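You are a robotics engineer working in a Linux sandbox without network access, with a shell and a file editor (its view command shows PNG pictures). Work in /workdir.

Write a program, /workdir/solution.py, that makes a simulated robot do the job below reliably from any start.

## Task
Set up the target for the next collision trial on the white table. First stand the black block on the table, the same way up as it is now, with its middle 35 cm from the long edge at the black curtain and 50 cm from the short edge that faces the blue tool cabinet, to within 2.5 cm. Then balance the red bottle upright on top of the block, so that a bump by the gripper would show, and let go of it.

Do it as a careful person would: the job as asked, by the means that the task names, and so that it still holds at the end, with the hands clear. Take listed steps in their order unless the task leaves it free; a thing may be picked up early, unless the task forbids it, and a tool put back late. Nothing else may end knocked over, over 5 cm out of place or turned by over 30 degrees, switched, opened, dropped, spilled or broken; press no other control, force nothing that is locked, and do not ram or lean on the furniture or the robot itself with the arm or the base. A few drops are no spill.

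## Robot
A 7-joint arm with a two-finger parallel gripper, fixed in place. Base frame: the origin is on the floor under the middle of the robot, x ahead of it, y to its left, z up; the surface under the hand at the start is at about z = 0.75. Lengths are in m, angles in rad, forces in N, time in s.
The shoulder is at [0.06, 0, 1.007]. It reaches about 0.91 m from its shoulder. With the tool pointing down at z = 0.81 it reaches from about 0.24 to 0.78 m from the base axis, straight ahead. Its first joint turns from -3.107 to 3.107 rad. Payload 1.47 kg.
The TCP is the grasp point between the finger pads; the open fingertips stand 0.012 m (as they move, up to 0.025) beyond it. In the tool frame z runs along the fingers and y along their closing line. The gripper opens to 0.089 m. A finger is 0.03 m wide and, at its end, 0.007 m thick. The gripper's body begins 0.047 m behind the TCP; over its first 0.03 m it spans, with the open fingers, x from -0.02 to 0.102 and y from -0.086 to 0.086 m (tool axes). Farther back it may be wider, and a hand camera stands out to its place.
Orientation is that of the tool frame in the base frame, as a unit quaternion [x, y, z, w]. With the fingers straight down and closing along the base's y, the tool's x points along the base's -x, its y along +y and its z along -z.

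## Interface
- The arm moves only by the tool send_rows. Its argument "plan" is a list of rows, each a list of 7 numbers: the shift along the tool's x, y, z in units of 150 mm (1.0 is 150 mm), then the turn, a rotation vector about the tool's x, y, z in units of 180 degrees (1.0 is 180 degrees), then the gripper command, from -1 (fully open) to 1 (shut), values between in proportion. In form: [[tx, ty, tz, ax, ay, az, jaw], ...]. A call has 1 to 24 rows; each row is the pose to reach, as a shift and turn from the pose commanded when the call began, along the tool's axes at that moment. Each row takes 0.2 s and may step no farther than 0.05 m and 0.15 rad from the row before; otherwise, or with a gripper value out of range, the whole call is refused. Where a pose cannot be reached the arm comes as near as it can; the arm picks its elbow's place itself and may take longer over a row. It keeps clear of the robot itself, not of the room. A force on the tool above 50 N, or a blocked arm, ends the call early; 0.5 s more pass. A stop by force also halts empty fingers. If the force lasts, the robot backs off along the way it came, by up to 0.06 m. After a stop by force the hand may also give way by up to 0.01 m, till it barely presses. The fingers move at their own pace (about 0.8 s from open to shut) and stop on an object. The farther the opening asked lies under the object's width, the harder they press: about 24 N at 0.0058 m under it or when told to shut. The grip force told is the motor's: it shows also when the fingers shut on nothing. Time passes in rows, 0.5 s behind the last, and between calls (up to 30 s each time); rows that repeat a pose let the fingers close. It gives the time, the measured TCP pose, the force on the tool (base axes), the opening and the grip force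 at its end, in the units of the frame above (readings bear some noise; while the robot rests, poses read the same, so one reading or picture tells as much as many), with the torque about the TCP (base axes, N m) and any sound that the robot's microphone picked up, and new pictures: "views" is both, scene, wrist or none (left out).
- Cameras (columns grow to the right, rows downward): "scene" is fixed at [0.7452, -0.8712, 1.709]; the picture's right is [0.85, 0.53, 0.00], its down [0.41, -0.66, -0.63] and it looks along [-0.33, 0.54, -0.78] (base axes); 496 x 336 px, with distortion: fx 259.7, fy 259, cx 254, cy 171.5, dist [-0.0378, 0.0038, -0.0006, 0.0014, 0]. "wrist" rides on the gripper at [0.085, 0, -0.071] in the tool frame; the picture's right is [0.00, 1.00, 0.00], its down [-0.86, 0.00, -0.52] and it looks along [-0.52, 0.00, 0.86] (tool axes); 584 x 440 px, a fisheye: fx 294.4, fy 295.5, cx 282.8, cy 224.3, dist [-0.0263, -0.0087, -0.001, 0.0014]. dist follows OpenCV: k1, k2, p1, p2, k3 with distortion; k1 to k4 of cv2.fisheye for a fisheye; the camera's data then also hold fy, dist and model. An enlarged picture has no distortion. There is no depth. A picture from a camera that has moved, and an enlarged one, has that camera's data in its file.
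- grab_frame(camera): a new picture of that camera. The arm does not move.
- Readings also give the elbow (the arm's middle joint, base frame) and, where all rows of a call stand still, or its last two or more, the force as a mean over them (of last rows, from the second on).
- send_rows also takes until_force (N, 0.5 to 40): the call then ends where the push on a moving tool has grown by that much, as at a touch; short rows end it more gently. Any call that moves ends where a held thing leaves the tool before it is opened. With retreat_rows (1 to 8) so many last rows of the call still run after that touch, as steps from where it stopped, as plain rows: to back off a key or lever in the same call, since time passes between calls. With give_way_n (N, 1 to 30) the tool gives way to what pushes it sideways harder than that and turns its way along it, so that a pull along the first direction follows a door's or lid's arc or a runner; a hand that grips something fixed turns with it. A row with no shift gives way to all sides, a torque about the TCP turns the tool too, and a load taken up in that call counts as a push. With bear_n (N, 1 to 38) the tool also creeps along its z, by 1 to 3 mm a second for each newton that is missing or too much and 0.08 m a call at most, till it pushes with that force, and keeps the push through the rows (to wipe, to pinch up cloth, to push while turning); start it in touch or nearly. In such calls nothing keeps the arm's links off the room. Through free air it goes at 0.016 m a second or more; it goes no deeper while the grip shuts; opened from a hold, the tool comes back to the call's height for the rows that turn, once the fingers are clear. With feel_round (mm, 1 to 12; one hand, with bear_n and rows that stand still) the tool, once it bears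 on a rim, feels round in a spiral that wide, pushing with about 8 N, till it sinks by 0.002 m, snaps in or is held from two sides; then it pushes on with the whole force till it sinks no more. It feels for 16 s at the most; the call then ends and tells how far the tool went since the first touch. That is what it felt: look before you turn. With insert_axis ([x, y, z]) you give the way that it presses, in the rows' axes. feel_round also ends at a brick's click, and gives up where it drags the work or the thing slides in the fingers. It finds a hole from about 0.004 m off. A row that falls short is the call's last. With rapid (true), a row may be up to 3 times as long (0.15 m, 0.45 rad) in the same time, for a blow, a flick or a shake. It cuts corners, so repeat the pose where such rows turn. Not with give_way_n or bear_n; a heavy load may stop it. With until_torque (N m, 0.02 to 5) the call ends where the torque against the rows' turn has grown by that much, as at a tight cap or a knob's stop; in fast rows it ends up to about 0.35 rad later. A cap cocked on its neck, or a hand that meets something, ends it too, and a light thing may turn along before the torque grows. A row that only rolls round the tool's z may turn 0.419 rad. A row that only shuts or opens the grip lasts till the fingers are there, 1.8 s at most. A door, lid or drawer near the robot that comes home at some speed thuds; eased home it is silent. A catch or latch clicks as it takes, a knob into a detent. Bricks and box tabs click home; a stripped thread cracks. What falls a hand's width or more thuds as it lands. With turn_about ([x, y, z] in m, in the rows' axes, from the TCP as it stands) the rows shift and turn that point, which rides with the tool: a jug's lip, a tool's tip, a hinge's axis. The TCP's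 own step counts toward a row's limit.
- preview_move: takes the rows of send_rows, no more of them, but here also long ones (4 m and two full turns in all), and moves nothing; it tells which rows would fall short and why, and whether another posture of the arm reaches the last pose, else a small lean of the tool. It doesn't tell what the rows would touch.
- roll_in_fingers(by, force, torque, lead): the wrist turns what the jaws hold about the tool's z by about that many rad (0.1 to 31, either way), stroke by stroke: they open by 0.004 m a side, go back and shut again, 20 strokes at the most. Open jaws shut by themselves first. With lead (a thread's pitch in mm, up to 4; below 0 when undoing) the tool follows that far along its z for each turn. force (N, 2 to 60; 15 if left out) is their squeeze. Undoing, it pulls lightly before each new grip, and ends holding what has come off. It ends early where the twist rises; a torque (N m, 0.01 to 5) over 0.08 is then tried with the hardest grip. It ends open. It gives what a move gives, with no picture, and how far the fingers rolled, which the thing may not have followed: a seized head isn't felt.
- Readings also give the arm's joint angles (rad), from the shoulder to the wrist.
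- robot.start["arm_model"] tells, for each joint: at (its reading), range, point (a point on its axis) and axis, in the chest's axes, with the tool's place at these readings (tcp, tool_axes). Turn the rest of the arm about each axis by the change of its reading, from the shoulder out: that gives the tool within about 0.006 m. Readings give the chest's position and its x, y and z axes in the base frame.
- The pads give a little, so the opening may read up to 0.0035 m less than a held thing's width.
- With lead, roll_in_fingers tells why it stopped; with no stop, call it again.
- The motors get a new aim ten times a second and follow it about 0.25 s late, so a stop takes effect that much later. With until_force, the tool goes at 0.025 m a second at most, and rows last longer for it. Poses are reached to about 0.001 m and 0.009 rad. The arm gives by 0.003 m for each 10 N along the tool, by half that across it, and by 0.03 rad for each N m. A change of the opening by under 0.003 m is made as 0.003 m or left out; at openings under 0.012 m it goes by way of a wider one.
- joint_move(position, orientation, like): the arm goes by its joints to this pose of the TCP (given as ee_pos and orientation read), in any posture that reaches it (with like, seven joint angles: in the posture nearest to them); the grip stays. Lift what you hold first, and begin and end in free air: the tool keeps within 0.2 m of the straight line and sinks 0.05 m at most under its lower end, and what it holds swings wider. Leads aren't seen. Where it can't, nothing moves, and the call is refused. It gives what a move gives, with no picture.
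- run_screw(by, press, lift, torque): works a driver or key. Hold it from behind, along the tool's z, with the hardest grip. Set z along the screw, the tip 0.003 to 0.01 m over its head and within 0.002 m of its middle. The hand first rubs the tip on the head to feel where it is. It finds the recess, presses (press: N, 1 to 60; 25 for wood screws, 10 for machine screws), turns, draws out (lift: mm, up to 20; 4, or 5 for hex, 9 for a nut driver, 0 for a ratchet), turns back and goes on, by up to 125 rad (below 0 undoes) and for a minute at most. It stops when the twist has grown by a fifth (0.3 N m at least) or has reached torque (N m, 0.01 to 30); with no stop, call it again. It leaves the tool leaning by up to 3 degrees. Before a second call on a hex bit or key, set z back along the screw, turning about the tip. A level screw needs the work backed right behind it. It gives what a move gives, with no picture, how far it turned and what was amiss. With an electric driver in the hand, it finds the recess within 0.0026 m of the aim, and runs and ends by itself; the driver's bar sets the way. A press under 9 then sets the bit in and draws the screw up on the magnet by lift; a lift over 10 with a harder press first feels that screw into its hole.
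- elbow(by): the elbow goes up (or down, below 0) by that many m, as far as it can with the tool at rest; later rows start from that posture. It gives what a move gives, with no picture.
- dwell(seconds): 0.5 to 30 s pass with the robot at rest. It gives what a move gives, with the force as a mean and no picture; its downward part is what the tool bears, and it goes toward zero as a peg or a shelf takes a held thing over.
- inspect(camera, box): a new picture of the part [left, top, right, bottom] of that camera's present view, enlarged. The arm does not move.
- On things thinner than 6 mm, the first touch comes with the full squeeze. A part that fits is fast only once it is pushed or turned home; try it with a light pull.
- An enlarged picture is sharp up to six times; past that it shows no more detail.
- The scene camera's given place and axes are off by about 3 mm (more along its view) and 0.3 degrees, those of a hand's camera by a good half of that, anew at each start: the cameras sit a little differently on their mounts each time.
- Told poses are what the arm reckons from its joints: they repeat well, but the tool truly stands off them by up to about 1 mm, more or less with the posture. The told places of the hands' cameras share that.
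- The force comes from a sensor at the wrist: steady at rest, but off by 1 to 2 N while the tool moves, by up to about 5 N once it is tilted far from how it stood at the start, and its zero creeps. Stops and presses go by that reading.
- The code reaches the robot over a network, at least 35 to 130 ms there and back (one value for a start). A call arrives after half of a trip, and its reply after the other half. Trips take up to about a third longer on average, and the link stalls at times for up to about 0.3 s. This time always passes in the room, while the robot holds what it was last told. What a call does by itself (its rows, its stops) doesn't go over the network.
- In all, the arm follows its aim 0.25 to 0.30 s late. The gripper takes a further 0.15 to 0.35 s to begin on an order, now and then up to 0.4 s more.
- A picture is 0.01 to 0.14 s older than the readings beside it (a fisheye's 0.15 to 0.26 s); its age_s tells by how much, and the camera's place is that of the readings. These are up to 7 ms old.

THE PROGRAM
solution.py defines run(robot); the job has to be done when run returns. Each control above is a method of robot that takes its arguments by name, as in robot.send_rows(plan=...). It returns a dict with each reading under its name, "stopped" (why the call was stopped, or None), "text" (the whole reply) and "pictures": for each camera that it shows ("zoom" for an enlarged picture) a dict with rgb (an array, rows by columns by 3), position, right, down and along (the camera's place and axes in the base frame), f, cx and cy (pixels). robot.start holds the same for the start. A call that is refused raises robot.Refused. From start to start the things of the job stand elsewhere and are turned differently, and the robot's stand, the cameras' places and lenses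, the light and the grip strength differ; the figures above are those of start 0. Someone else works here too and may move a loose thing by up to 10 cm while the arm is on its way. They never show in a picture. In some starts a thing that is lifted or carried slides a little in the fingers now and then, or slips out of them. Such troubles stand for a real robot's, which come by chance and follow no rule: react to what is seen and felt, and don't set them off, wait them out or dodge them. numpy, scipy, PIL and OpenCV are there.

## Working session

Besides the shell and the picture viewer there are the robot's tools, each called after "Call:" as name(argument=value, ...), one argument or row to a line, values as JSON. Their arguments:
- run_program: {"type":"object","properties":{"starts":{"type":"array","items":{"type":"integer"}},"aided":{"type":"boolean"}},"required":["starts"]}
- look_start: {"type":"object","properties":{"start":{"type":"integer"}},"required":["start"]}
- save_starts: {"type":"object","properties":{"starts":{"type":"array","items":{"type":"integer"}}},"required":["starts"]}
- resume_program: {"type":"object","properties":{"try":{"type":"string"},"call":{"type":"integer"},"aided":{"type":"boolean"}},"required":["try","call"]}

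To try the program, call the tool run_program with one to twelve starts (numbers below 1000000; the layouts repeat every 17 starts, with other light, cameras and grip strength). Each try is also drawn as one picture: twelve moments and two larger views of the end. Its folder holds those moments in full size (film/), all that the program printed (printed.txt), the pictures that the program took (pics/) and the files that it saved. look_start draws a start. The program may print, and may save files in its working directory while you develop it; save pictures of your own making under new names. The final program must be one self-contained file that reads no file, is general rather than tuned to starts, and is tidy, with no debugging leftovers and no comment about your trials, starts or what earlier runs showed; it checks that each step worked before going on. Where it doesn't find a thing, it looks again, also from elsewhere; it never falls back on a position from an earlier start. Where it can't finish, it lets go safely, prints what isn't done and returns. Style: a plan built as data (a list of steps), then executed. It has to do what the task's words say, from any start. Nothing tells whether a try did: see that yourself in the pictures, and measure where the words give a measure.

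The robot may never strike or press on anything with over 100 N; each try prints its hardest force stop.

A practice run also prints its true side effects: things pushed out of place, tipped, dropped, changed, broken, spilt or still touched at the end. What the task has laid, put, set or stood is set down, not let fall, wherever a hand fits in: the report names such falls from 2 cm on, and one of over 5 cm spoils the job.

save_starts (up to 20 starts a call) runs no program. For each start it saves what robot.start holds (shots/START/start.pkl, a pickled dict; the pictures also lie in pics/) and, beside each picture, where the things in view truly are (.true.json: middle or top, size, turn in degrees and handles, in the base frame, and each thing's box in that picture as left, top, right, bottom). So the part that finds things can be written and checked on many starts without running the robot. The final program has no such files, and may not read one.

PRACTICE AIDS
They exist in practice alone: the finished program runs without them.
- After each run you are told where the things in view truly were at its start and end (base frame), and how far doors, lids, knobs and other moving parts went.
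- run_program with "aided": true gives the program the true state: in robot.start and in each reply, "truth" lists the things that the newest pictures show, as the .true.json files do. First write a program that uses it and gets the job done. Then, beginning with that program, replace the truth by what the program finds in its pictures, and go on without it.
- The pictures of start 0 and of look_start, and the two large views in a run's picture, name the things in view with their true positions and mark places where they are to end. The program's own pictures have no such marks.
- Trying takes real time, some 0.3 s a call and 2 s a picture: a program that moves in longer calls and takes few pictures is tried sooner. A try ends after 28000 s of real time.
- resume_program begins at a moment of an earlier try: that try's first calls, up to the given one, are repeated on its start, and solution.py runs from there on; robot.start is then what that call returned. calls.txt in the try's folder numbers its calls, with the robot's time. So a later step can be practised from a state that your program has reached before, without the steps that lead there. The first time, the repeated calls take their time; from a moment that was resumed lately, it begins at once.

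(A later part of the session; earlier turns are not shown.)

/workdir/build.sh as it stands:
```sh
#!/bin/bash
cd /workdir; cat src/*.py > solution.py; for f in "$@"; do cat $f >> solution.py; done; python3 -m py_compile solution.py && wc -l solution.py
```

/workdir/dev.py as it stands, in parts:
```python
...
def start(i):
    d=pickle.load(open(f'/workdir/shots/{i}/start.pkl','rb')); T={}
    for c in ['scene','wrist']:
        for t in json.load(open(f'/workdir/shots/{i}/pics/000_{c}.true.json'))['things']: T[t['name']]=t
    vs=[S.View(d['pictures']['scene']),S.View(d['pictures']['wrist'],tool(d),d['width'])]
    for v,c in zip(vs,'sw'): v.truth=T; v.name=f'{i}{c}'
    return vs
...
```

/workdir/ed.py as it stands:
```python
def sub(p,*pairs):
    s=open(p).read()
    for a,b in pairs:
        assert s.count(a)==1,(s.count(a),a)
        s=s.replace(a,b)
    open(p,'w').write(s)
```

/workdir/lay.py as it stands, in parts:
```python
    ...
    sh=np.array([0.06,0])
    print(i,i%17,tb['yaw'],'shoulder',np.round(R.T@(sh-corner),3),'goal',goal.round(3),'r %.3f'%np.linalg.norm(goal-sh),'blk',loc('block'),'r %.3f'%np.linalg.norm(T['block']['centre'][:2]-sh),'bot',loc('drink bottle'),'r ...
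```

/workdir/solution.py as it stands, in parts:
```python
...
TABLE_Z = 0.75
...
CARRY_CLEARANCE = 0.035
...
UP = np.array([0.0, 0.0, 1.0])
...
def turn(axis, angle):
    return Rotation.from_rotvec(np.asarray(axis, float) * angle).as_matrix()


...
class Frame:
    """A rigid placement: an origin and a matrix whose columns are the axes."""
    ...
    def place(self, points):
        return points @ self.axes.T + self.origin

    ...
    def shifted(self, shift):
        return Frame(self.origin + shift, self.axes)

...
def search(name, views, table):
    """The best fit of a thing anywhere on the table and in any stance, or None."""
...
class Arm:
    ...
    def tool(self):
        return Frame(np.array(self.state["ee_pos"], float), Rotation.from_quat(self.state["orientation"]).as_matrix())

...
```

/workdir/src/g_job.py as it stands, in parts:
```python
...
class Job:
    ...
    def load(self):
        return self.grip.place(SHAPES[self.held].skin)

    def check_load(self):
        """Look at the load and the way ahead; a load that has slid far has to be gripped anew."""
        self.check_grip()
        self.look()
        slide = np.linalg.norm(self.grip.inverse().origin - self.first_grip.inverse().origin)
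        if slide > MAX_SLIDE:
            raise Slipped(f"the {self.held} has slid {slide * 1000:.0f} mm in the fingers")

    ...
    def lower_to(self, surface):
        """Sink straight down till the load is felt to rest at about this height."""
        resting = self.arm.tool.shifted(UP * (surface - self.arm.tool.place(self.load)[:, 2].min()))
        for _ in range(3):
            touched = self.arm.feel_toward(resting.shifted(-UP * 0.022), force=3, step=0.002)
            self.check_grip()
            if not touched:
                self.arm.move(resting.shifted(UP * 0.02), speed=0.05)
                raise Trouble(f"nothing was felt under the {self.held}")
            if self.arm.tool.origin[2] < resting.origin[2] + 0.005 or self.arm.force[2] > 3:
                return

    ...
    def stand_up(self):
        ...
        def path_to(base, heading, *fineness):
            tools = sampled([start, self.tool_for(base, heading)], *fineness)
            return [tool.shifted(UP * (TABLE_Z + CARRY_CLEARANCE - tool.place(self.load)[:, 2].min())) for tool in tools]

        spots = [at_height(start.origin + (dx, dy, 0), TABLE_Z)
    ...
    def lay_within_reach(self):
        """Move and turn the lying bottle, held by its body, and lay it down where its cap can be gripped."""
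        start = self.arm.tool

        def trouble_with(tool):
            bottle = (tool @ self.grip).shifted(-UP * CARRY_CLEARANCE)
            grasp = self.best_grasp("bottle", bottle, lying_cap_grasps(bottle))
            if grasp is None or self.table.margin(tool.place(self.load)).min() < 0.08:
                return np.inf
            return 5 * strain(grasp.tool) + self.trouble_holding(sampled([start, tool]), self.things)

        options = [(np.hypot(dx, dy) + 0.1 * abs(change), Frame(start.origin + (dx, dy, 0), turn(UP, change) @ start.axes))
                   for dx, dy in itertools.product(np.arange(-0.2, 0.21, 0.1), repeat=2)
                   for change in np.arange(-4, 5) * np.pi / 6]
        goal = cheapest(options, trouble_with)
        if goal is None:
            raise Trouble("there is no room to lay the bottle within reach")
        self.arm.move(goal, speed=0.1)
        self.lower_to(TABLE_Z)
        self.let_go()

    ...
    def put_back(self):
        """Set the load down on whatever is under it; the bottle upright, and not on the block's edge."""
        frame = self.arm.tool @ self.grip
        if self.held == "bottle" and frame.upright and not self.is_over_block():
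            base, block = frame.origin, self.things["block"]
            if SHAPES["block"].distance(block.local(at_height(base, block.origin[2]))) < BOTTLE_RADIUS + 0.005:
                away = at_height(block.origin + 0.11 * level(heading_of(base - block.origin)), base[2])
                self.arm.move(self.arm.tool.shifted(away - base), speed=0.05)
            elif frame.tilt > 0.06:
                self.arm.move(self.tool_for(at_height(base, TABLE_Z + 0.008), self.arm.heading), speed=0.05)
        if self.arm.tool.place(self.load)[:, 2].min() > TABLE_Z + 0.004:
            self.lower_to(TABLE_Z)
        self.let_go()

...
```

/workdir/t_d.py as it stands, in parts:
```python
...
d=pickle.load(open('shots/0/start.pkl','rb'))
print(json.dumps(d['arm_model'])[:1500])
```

Call:
run_program(
  starts=[8,25,110,42,59],
  aided=true,
)

```text
start 8: the program ran to its end; ended at 131 s after 92 calls; force stops 0; side effects: none; picture: runs/015_start8/film.png
truly, at the start (base frame, m): block middle [-0.018, -0.774, 0.788], turned 47.0 degrees; white table top [0.308, -0.449, 0.75], turned 45.0 degrees; drink bottle middle [0.504, -0.261, 0.867], turned 72.0 degrees; cardboard obstacle middle [0.199, -0.339, 0.85], turned 46.0 degrees
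truly, at the end (base frame, m): block middle [0.43, -0.424, 0.788], turned 47.0 degrees; white table top [0.308, -0.449, 0.75], turned 45.0 degrees; drink bottle middle [0.435, -0.424, 0.943], turned 72.0 degrees; drink bottle cap middle [0.435, -0.424, 1.053], turned 72.0 degrees; cardboard flap middle [0.284, -0.251, 0.814], turned to -0.0 degrees (shut 0.0, open 150.0); cardboard obstacle middle [0.199, -0.339, 0.85], turned 46.0 degrees
truly, parts that move: cardboard flap turns from 0 (shut) to 150 (open) degrees: -0 at the start, -0 to -0 on the way, -0 at the end; left table drawer slides from 0 (shut) to 330 (open) mm: 0 at the start, 0 to 0 on the way, 0 at the end
[131.3] Done: the block stands 4 mm from its mark, the bottle 3 mm from the block's middle.

start 25: the program ran to its end; ended at 136 s after 91 calls; force stops 0; side effects: none; picture: runs/015_start25/film.png
truly, at the start (base frame, m): block middle [-0.018, -0.774, 0.788], turned 47.0 degrees; white table top [0.308, -0.449, 0.75], turned 45.0 degrees; drink bottle middle [0.504, -0.261, 0.867], turned 72.0 degrees; drink bottle cap middle [0.504, -0.261, 0.978], turned 72.0 degrees; cardboard obstacle middle [0.199, -0.339, 0.85], turned 46.0 degrees; cardboard flap middle [0.284, -0.251, 0.814], turned to -0.0 degrees (shut 0.0, open 150.0)
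truly, at the end (base frame, m): block middle [0.429, -0.422, 0.788], turned 47.0 degrees; white table top [0.308, -0.449, 0.75], turned 45.0 degrees; drink bottle middle [0.43, -0.423, 0.943], turned 72.0 degrees; drink bottle cap middle [0.43, -0.423, 1.053], turned 72.0 degrees; cardboard flap middle [0.284, -0.251, 0.814], turned to -0.0 degrees (shut 0.0, open 150.0); cardboard obstacle middle [0.199, -0.339, 0.85], turned 46.0 degrees
truly, parts that move: cardboard flap turns from 0 (shut) to 150 (open) degrees: -0 at the start, -0 to -0 on the way, -0 at the end; left table drawer slides from 0 (shut) to 330 (open) mm: 0 at the start, 0 to 0 on the way, 0 at the end
[135.7] Done: the block stands 2 mm from its mark, the bottle 1 mm from the block's middle.

start 110: the program ran to its end; ended at 195 s after 139 calls; force stops 0; side effects: none; picture: runs/015_start110/film.png
truly, at the start (base frame, m): block middle [-0.018, -0.774, 0.788], turned 47.0 degrees; white table top [0.308, -0.449, 0.75], turned 45.0 degrees; drink bottle middle [0.504, -0.261, 0.867], turned 72.0 degrees
truly, at the end (base frame, m): block middle [0.431, -0.423, 0.788], turned 46.0 degrees; white table top [0.308, -0.449, 0.75], turned 45.0 degrees; drink bottle middle [0.435, -0.422, 0.943], turned 72.0 degrees; drink bottle cap middle [0.435, -0.422, 1.053], turned 72.0 degrees; cardboard flap middle [0.284, -0.251, 0.814], turned to -0.0 degrees (shut 0.0, open 150.0); cardboard obstacle middle [0.199, -0.339, 0.85], turned 46.0 degrees
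truly, parts that move: cardboard flap turns from 0 (shut) to 150 (open) degrees: -0 at the start, -0 to -0 on the way, -0 at the end
[30.7] Could not pick up the block: the block has slid 42 mm in the fingers.
[87.2] Could not stand the block on its mark: the block has slid 42 mm in the fingers.
[112.9] Could not stand the block on its mark: the block has slid 46 mm in the fingers.
[194.8] Done: the block stands 4 mm from its mark, the bottle 3 mm from the block's middle.

start 42: the program ran to its end; ended at 138 s after 92 calls; force stops 0; side effects: none; picture: runs/015_start42/film.png
truly, at the start (base frame, m): block middle [-0.019, -0.774, 0.788], turned 47.0 degrees; white table top [0.307, -0.449, 0.75], turned 45.0 degrees; drink bottle middle [0.504, -0.261, 0.867], turned 72.0 degrees; cardboard obstacle middle [0.199, -0.339, 0.85], turned 46.0 degrees
truly, at the end (base frame, m): block middle [0.428, -0.423, 0.788], turned 45.0 degrees; white table top [0.307, -0.449, 0.75], turned 45.0 degrees; drink bottle middle [0.431, -0.422, 0.943], turned 72.0 degrees; drink bottle cap middle [0.431, -0.422, 1.053], turned 72.0 degrees; cardboard flap middle [0.284, -0.251, 0.814], turned to -0.0 degrees (shut 0.0, open 150.0); cardboard obstacle middle [0.199, -0.339, 0.85], turned 46.0 degrees
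truly, parts that move: cardboard flap turns from 0 (shut) to 150 (open) degrees: -0 at the start, -0 to -0 on the way, -0 at the end
[138.0] Done: the block stands 3 mm from its mark, the bottle 4 mm from the block's middle.

start 59: the program ran to its end; ended at 132 s after 92 calls; force stops 0; side effects: none; picture: runs/015_start59/film.png
truly, at the start (base frame, m): block middle [-0.019, -0.774, 0.788], turned 47.0 degrees; white table top [0.307, -0.449, 0.75], turned 45.0 degrees; drink bottle middle [0.504, -0.261, 0.867], turned 72.0 degrees; cardboard obstacle middle [0.199, -0.339, 0.85], turned 46.0 degrees; cardboard flap middle [0.284, -0.251, 0.814], turned to -0.0 degrees (shut 0.0, open 150.0)
truly, at the end (base frame, m): block middle [0.43, -0.426, 0.788], turned 46.0 degrees; white table top [0.307, -0.449, 0.75], turned 45.0 degrees; drink bottle middle [0.435, -0.425, 0.943], turned 72.0 degrees; drink bottle cap middle [0.435, -0.425, 1.053], turned 72.0 degrees; cardboard flap middle [0.284, -0.251, 0.814], turned to -0.0 degrees (shut 0.0, open 150.0); cardboard obstacle middle [0.199, -0.339, 0.85], turned 46.0 degrees
truly, parts that move: cardboard flap turns from 0 (shut) to 150 (open) degrees: -0 at the start, -0 to -0 on the way, -0 at the end
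[131.8] Done: the block stands 4 mm from its mark, the bottle 5 mm from the block's middle.
```

```bash
cd /workdir && ./build.sh && awk 'length>120{print FILENAME": "FNR": "length}' solution.py; python3 -m pyflakes solution.py 2>&1 | head; python3 - <<'E'
import ast,re
src=open('solution.py').read(); t=ast.parse(src)
names=[n.name for n in ast.walk(t) if isinstance(n,(ast.FunctionDef,ast.ClassDef))]+[x.id for n in t.body if isinstance(n,ast.Assign) for y in n.targets for x in ast.walk(y) if isinstance(x,ast.Name)]
for n in sorted(set(names)):
    if len(re.findall(r'\b'+n+r'\b',src))<2: print('unused',n)
print([l for l in src.split('\n') if re.search(r'open\(|truth|pickle|debug|trial|\bstart \d|TODO',l)])
E
grep -n '^ *#' solution.py
```

```text
1447 solution.py
solution.py: 1201: 121
solution.py: 1227: 123
python3.13: No module named pyflakes
unused __matmul__
unused run
[]
15:# The task.
20:# The things. The bottle's outline is given as (height, radius) pairs.
29:# The robot.
52:# ---------------------------------------------------------------------------- geometry
182:# ---------------------------------------------------------------------------- pictures
279:# ---------------------------------------------------------------------------- the table
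372:    # A side whose edge is not seen lies at least as far out as the white reaches.
401:# ---------------------------------------------------------------------------- finding things
578:# ---------------------------------------------------------------------------- reach and clearance
726:# ---------------------------------------------------------------------------- the arm
823:# ---------------------------------------------------------------------------- grasps
867:# ---------------------------------------------------------------------------- the job
883:    # Looking.
994:    # Moving with an empty hand.
1019:    # Picking up.
1093:    # Carrying and setting down.
1237:    # The steps of the task.
1358:    # After a failed step.
1391:# ---------------------------------------------------------------------------- the plan
```

```bash
cd /workdir && python3 - <<'E'
from ed import sub
sub('src/g_job.py',
('''            return [tool.shifted(UP * (TABLE_Z + CARRY_CLEARANCE - tool.place(self.load)[:, 2].min())) for tool in tools]
''','''            return [tool.shifted(UP * (TABLE_Z + CARRY_CLEARANCE - self.load_height(tool))) for tool in tools]
'''),
('''    def check_load(self):''','''    def load_height(self, tool):
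        """The height of the load's lowest point with the tool in this pose."""
        return tool.place(self.load)[:, 2].min()

    def check_load(self):'''),
('''(surface - self.arm.tool.place(self.load)[:, 2].min()))''','''(surface - self.load_height(self.arm.tool)))'''),
('''        if self.arm.tool.place(self.load)[:, 2].min() > TABLE_Z + 0.004:''','''        if self.load_height(self.arm.tool) > TABLE_Z + 0.004:'''),
('''        options = [(np.hypot(dx, dy) + 0.1 * abs(change), Frame(start.origin + (dx, dy, 0), turn(UP, change) @ start.axes))
''','''        options = [(np.hypot(dx, dy) + 0.1 * abs(change),
                    Frame(start.origin + (dx, dy, 0), turn(UP, change) @ start.axes))
'''))
import pickle,glob,numpy as np,json
S=set()
for p in sorted(glob.glob('shots/*/start.pkl')):
    d=pickle.load(open(p,'rb')); S.add((tuple(np.round(d['chest position'],2)),tuple(np.round(d['arm_model']['joints'][1]['point'],2)) if 'joints' in d['arm_model'] else None))
print(S)
Z=set()
for p in glob.glob('shots/*/pics/*.true.json'):
    for t in json.load(open(p))['things']:
        if t['name']=='white table': Z.add(t['top'][2])
        if t['name'] in('block','drink bottle'): Z.add((t['name'],tuple(t.get('size',[]))))
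print(Z)
E
./build.sh && awk 'length>120{print FILENAME": "FNR": "length}' solution.py; tail -5 solution.py
```

```text
{((np.float64(0.0), np.float64(0.0), np.float64(1.01)), None)}
{0.75, ('block', (0.051, 0.104, 0.076)), ('drink bottle', (0.069, 0.067, 0.235))}
1452 solution.py
        safe = any(attempt(robot, "free the hand", job.make_safe) is None for _ in range(3))
        index = names.index(FIRST_BLOCK_STEP if isinstance(trouble, BlockAmiss) else step.back_to or step.name)
        if failures[step.name] >= MAX_FAILURES or slips >= MAX_SLIPS or not safe:
            print("Not done: " + "; ".join(names[index:]) + ".")
            return
```

Call:
run_program(
  starts=[200,201,202,203,204,205,206,207,208,209,210,211],
)

```text
start 200: the program ran to its end; ended at 133 s after 93 calls; force stops 0; side effects: none; picture: runs/016_start200/film.png
truly, at the start (base frame, m): block middle [0.469, -0.504, 0.788], turned 92.0 degrees; white table top [0.585, 0.0, 0.75], turned 90.0 degrees; drink bottle middle [0.446, 0.488, 0.867], turned -172.0 degrees; cardboard obstacle middle [0.431, -0.087, 0.85], turned 92.0 degrees; cardboard flap middle [0.429, 0.036, 0.814], turned to -0.0 degrees (shut 0.0, open 150.0)
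truly, at the end (base frame, m): block middle [0.653, 0.102, 0.788], turned 92.0 degrees; white table top [0.585, 0.0, 0.75], turned 90.0 degrees; drink bottle middle [0.655, 0.105, 0.943], turned -172.0 degrees; drink bottle cap middle [0.655, 0.105, 1.053], turned -172.0 degrees; cardboard flap middle [0.429, 0.036, 0.814], turned to -0.0 degrees (shut 0.0, open 150.0); cardboard obstacle middle [0.431, -0.087, 0.85], turned 92.0 degrees
truly, parts that move: cardboard flap turns from 0 (shut) to 150 (open) degrees: -0 at the start, -0 to -0 on the way, -0 at the end; left table drawer slides from 0 (shut) to 330 (open) mm: 0 at the start, 0 to 0 on the way, 0 at the end; right table drawer slides from 0 (shut) to 330 (open) mm: 0 at the start, 0 to 0 on the way, 0 at the end; depth camera turns from 5 (shut) to -20 (open) degrees: 5 at the start, 5 to 5 on the way, 5 at the end
Could not stand the block on its mark: the block has slid 51 mm in the fingers.
Done: the block stands 2 mm from its mark, the bottle 3 mm from the block's middle.

start 201: the program ran to its end; ended at 106 s after 71 calls; force stops 0; side effects: none; picture: runs/016_start201/film.png
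truly, at the start (base frame, m): block middle [-0.003, -0.563, 0.788], turned 47.0 degrees; white table top [0.343, -0.414, 0.75], turned 45.0 degrees; drink bottle middle [0.34, -0.094, 0.867], turned 1.0 degrees; cardboard flap middle [0.255, -0.28, 0.814], turned to -0.0 degrees (shut 0.0, open 150.0); drink bottle cap middle [0.34, -0.094, 0.978], turned 1.0 degrees; cardboard obstacle middle [0.17, -0.368, 0.85], turned 46.0 degrees
truly, at the end (base frame, m): block middle [0.464, -0.388, 0.788], turned 47.0 degrees; white table top [0.343, -0.414, 0.75], turned 45.0 degrees; drink bottle middle [0.467, -0.389, 0.943], turned 1.0 degrees; drink bottle cap middle [0.467, -0.389, 1.053], turned 1.0 degrees; cardboard flap middle [0.255, -0.28, 0.814], turned to -0.0 degrees (shut 0.0, open 150.0)
truly, parts that move: cardboard flap turns from 0 (shut) to 150 (open) degrees: -0 at the start, -0 to -0 on the way, -0 at the end; depth camera turns from 5 (shut) to -20 (open) degrees: 5 at the start, 5 to 5 on the way, 5 at the end
Done: the block stands 2 mm from its mark, the bottle 3 mm from the block's middle.

start 202: the program ran to its end; ended at 103 s after 71 calls; force stops 0; side effects: none; picture: runs/016_start202/film.png
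truly, at the start (base frame, m): block middle [0.176, -0.436, 0.788], turned 47.0 degrees; white table top [0.378, -0.449, 0.75], turned 45.0 degrees; drink bottle middle [0.605, -0.168, 0.867], turned -12.0 degrees; drink bottle cap middle [0.605, -0.168, 0.978], turned -12.0 degrees; cardboard obstacle middle [0.384, -0.226, 0.85], turned 46.0 degrees; cardboard flap middle [0.469, -0.137, 0.814], turned to -0.0 degrees (shut 0.0, open 150.0)
truly, at the end (base frame, m): block middle [0.499, -0.423, 0.788], turned 47.0 degrees; white table top [0.378, -0.449, 0.75], turned 45.0 degrees; drink bottle middle [0.499, -0.423, 0.943], turned -12.0 degrees; drink bottle cap middle [0.499, -0.423, 1.053], turned -12.0 degrees; cardboard obstacle middle [0.384, -0.226, 0.85], turned 46.0 degrees; cardboard flap middle [0.469, -0.137, 0.814], turned to -0.0 degrees (shut 0.0, open 150.0)
truly, parts that move: cardboard flap turns from 0 (shut) to 150 (open) degrees: -0 at the start, -0 to -0 on the way, -0 at the end; depth camera turns from 5 (shut) to -20 (open) degrees: 5 at the start, 5 to 5 on the way, 5 at the end; right table drawer slides from 0 (shut) to 330 (open) mm: 0 at the start, 0 to 0 on the way, 0 at the end
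Done: the block stands 3 mm from its mark, the bottle 1 mm from the block's middle.

start 203: the program ran to its end; ended at 99 s after 68 calls; force stops 0; side effects: none; picture: runs/016_start203/film.png
truly, at the start (base frame, m): block middle [0.343, -0.54, 0.788], turned 92.0 degrees; white table top [0.485, -0.1, 0.75], turned 90.0 degrees; drink bottle middle [0.532, 0.285, 0.867], turned -51.0 degrees; cardboard obstacle middle [0.332, -0.074, 0.85], turned 91.0 degrees; cardboard flap middle [0.331, 0.048, 0.814], turned to -0.0 degrees (shut 0.0, open 150.0)
truly, at the end (base frame, m): block middle [0.553, 0.004, 0.788], turned 92.0 degrees; white table top [0.485, -0.1, 0.75], turned 90.0 degrees; drink bottle middle [0.553, 0.005, 0.943], turned -51.0 degrees; drink bottle cap middle [0.553, 0.005, 1.053], turned -51.0 degrees; cardboard flap middle [0.331, 0.048, 0.814], turned to -0.0 degrees (shut 0.0, open 150.0); cardboard obstacle middle [0.332, -0.074, 0.85], turned 91.0 degrees
truly, parts that move: cardboard flap turns from 0 (shut) to 150 (open) degrees: -0 at the start, -0 to -0 on the way, -0 at the end; left table drawer slides from 0 (shut) to 330 (open) mm: 0 at the start, 0 to 0 on the way, 0 at the end; right table drawer slides from 0 (shut) to 330 (open) mm: 0 at the start, 0 to 0 on the way, 0 at the end
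Done: the block stands 3 mm from its mark, the bottle 2 mm from the block's middle.

start 204: the program ran to its end; ended at 103 s after 73 calls; force stops 0; side effects: none; picture: runs/016_start204/film.png
truly, at the start (base frame, m): block middle [0.362, -0.383, 0.788], turned 92.0 degrees; white table top [0.485, -0.05, 0.75], turned 90.0 degrees; drink bottle middle [0.347, 0.341, 0.867], turned -174.0 degrees; drink bottle cap middle [0.347, 0.341, 0.978], turned -174.0 degrees; cardboard flap middle [0.329, 0.111, 0.814], turned to -0.0 degrees (shut 0.0, open 150.0); cardboard obstacle middle [0.331, -0.012, 0.85], turned 92.0 degrees
truly, at the end (base frame, m): block middle [0.552, 0.056, 0.788], turned 93.0 degrees; white table top [0.485, -0.05, 0.75], turned 90.0 degrees; drink bottle middle [0.555, 0.059, 0.943], turned -174.0 degrees; drink bottle cap middle [0.555, 0.059, 1.053], turned -174.0 degrees; cardboard flap middle [0.329, 0.111, 0.814], turned to -0.0 degrees (shut 0.0, open 150.0); cardboard obstacle middle [0.331, -0.012, 0.85], turned 92.0 degrees
truly, parts that move: cardboard flap turns from 0 (shut) to 150 (open) degrees: -0 at the start, -0 to -0 on the way, -0 at the end; depth camera turns from 5 (shut) to -20 (open) degrees: 5 at the start, 5 to 5 on the way, 5 at the end
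Done: the block stands 3 mm from its mark, the bottle 4 mm from the block's middle.

start 205: the program ran to its end; ended at 131 s after 95 calls; force stops 0; side effects: none; picture: runs/016_start205/film.png
truly, at the start (base frame, m): block middle [0.33, -0.482, 0.788], turned 92.0 degrees; white table top [0.535, 0.0, 0.75], turned 90.0 degrees; drink bottle middle [0.313, 0.334, 0.867], turned -59.0 degrees; drink bottle cap middle [0.313, 0.334, 0.978], turned -59.0 degrees; cardboard flap middle [0.379, 0.163, 0.814], turned to -0.0 degrees (shut 0.0, open 150.0); cardboard obstacle middle [0.381, 0.04, 0.85], turned 91.0 degrees
truly, at the end (base frame, m): block middle [0.603, 0.102, 0.788], turned 92.0 degrees; white table top [0.535, 0.0, 0.75], turned 90.0 degrees; drink bottle middle [0.604, 0.104, 0.943], turned -59.0 degrees; drink bottle cap middle [0.604, 0.104, 1.053], turned -59.0 degrees; cardboard flap middle [0.379, 0.163, 0.814], turned to -0.0 degrees (shut 0.0, open 150.0); cardboard obstacle middle [0.381, 0.04, 0.85], turned 91.0 degrees
truly, parts that move: cardboard flap turns from 0 (shut) to 150 (open) degrees: -0 at the start, -0 to -0 on the way, -0 at the end; left table drawer slides from 0 (shut) to 330 (open) mm: 0 at the start, 0 to 0 on the way, 0 at the end; depth camera turns from 5 (shut) to -20 (open) degrees: 5 at the start, 5 to 5 on the way, 5 at the end
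Could not stand the block on its mark: the block has slid 39 mm in the fingers.
Done: the block stands 2 mm from its mark, the bottle 2 mm from the block's middle.

start 206: the program ran to its end; ended at 103 s after 75 calls; force stops 0; side effects: none; picture: runs/016_start206/film.png
truly, at the start (base frame, m): block middle [0.082, -0.41, 0.788], turned 47.0 degrees; white table top [0.414, -0.414, 0.75], turned 45.0 degrees; drink bottle middle [0.518, 0.011, 0.867], turned 96.0 degrees; cardboard obstacle middle [0.305, -0.206, 0.85], turned 46.0 degrees; cardboard flap middle [0.39, -0.118, 0.814], turned to -0.0 degrees (shut 0.0, open 150.0); drink bottle cap middle [0.518, 0.011, 0.978], turned 96.0 degrees
truly, at the end (base frame, m): block middle [0.534, -0.389, 0.788], turned 47.0 degrees; white table top [0.414, -0.414, 0.75], turned 45.0 degrees; drink bottle middle [0.535, -0.387, 0.943], turned 96.0 degrees; drink bottle cap middle [0.535, -0.387, 1.053], turned 96.0 degrees; cardboard obstacle middle [0.305, -0.206, 0.85], turned 46.0 degrees; cardboard flap middle [0.39, -0.118, 0.814], turned to -0.0 degrees (shut 0.0, open 150.0)
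truly, parts that move: cardboard flap turns from 0 (shut) to 150 (open) degrees: -0 at the start, -0 to -0 on the way, -0 at the end; depth camera turns from 5 (shut) to -20 (open) degrees: 5 at the start, 5 to 5 on the way, 5 at the end
Done: the block stands 2 mm from its mark, the bottle 0 mm from the block's middle.

start 207: the program ran to its end; ended at 131 s after 91 calls; force stops 0; side effects: none; picture: runs/016_start207/film.png
truly, at the start (base frame, m): block middle [0.419, -0.419, 0.788], turned 92.0 degrees; white table top [0.485, -0.05, 0.75], turned 90.0 degrees; drink bottle middle [0.423, 0.446, 0.867], turned -170.0 degrees; drink bottle cap middle [0.423, 0.446, 0.978], turned -170.0 degrees; cardboard flap middle [0.329, -0.036, 0.814], turned to -0.0 degrees (shut 0.0, open 150.0)
truly, at the end (base frame, m): block middle [0.555, 0.054, 0.788], turned 93.0 degrees; white table top [0.485, -0.05, 0.75], turned 90.0 degrees; drink bottle middle [0.556, 0.057, 0.943], turned -170.0 degrees; drink bottle cap middle [0.556, 0.057, 1.053], turned -170.0 degrees; cardboard flap middle [0.329, -0.036, 0.814], turned to -0.0 degrees (shut 0.0, open 150.0)
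truly, parts that move: cardboard flap turns from 0 (shut) to 150 (open) degrees: -0 at the start, -0 to -0 on the way, -0 at the end; depth camera turns from 5 (shut) to -20 (open) degrees: 5 at the start, 5 to 5 on the way, 5 at the end
Could not stand the block on its mark: the block has slid 38 mm in the fingers.
Done: the block stands 3 mm from its mark, the bottle 3 mm from the block's middle.

start 208: the program ran to its end; ended at 96 s after 70 calls; force stops 0; side effects: none; picture: runs/016_start208/film.png
truly, at the start (base frame, m): block middle [0.016, -0.549, 0.788], turned 47.0 degrees; white table top [0.343, -0.414, 0.75], turned 45.0 degrees; drink bottle middle [0.606, -0.079, 0.867], turned 34.0 degrees; cardboard flap middle [0.282, -0.253, 0.814], turned to -0.0 degrees (shut 0.0, open 150.0); cardboard obstacle middle [0.197, -0.342, 0.85], turned 46.0 degrees
truly, at the end (base frame, m): block middle [0.462, -0.389, 0.788], turned 47.0 degrees; white table top [0.343, -0.414, 0.75], turned 45.0 degrees; drink bottle middle [0.464, -0.389, 0.943], turned 34.0 degrees; drink bottle cap middle [0.464, -0.389, 1.053], turned 34.0 degrees; cardboard flap middle [0.282, -0.253, 0.814], turned to -0.0 degrees (shut 0.0, open 150.0); cardboard obstacle middle [0.197, -0.342, 0.85], turned 46.0 degrees
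truly, parts that move: cardboard flap turns from 0 (shut) to 150 (open) degrees: -0 at the start, -0 to -0 on the way, -0 at the end; depth camera turns from 5 (shut) to -20 (open) degrees: 5 at the start, 5 to 5 on the way, 5 at the end
Done: the block stands 1 mm from its mark, the bottle 2 mm from the block's middle.

start 209: the program ran to its end; ended at 98 s after 73 calls; force stops 0; side effects: none; picture: runs/016_start209/film.png
truly, at the start (base frame, m): block middle [0.124, -0.359, 0.788], turned 47.0 degrees; white table top [0.307, -0.449, 0.75], turned 45.0 degrees; drink bottle middle [0.52, -0.05, 0.867], turned 148.0 degrees; drink bottle cap middle [0.52, -0.05, 0.978], turned 148.0 degrees; cardboard obstacle middle [0.321, -0.218, 0.85], turned 46.0 degrees; cardboard flap middle [0.406, -0.13, 0.814], turned to -0.0 degrees (shut 0.0, open 150.0)
truly, at the end (base frame, m): block middle [0.43, -0.425, 0.788], turned 49.0 degrees; white table top [0.307, -0.449, 0.75], turned 45.0 degrees; drink bottle middle [0.433, -0.423, 0.943], turned 148.0 degrees; drink bottle cap middle [0.433, -0.423, 1.053], turned 148.0 degrees; cardboard obstacle middle [0.321, -0.218, 0.85], turned 46.0 degrees
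truly, parts that move: cardboard flap turns from 0 (shut) to 150 (open) degrees: -0 at the start, -0 to -0 on the way, -0 at the end; depth camera turns from 5 (shut) to -20 (open) degrees: 5 at the start, 5 to 5 on the way, 5 at the end
Done: the block stands 2 mm from its mark, the bottle 2 mm from the block's middle.

start 210: the program ran to its end; ended at 108 s after 75 calls; force stops 0; side effects: none; picture: runs/016_start210/film.png
truly, at the start (base frame, m): block middle [0.424, -0.466, 0.788], turned 92.0 degrees; white table top [0.535, 0.0, 0.75], turned 90.0 degrees; drink bottle middle [0.315, 0.556, 0.867], turned -41.0 degrees
truly, at the end (base frame, m): block middle [0.598, 0.103, 0.788], turned 91.0 degrees; white table top [0.535, 0.0, 0.75], turned 90.0 degrees; drink bottle middle [0.6, 0.104, 0.943], turned -42.0 degrees; drink bottle cap middle [0.6, 0.104, 1.053], turned -42.0 degrees; cardboard obstacle middle [0.381, 0.105, 0.85], turned 92.0 degrees; cardboard flap middle [0.379, 0.228, 0.814], turned to -0.0 degrees (shut 0.0, open 150.0)
truly, parts that move: cardboard flap turns from 0 (shut) to 150 (open) degrees: -0 at the start, -0 to -0 on the way, -0 at the end; depth camera turns from 5 (shut) to -20 (open) degrees: 5 at the start, 5 to 5 on the way, 5 at the end
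Done: the block stands 3 mm from its mark, the bottle 2 mm from the block's middle.

start 211: the program ran to its end; ended at 99 s after 69 calls; force stops 0; side effects: none; picture: runs/016_start211/film.png
truly, at the start (base frame, m): block middle [0.506, -0.368, 0.788], turned 92.0 degrees; white table top [0.485, 0.0, 0.75], turned 90.0 degrees; drink bottle middle [0.536, 0.382, 0.867], turned -93.0 degrees; drink bottle cap middle [0.536, 0.382, 0.978], turned -93.0 degrees; cardboard flap middle [0.363, 0.2, 0.814], turned to -0.0 degrees (shut 0.0, open 150.0); cardboard obstacle middle [0.364, 0.077, 0.85], turned 91.0 degrees
truly, at the end (base frame, m): block middle [0.552, 0.105, 0.788], turned 92.0 degrees; white table top [0.485, 0.0, 0.75], turned 90.0 degrees; drink bottle middle [0.554, 0.107, 0.943], turned -93.0 degrees; drink bottle cap middle [0.554, 0.107, 1.053], turned -93.0 degrees; cardboard obstacle middle [0.364, 0.077, 0.85], turned 91.0 degrees; cardboard flap middle [0.363, 0.2, 0.814], turned to -0.0 degrees (shut 0.0, open 150.0)
truly, parts that move: cardboard flap turns from 0 (shut) to 150 (open) degrees: -0 at the start, -0 to -0 on the way, -0 at the end
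Done: the block stands 3 mm from its mark, the bottle 2 mm from the block's middle.
```

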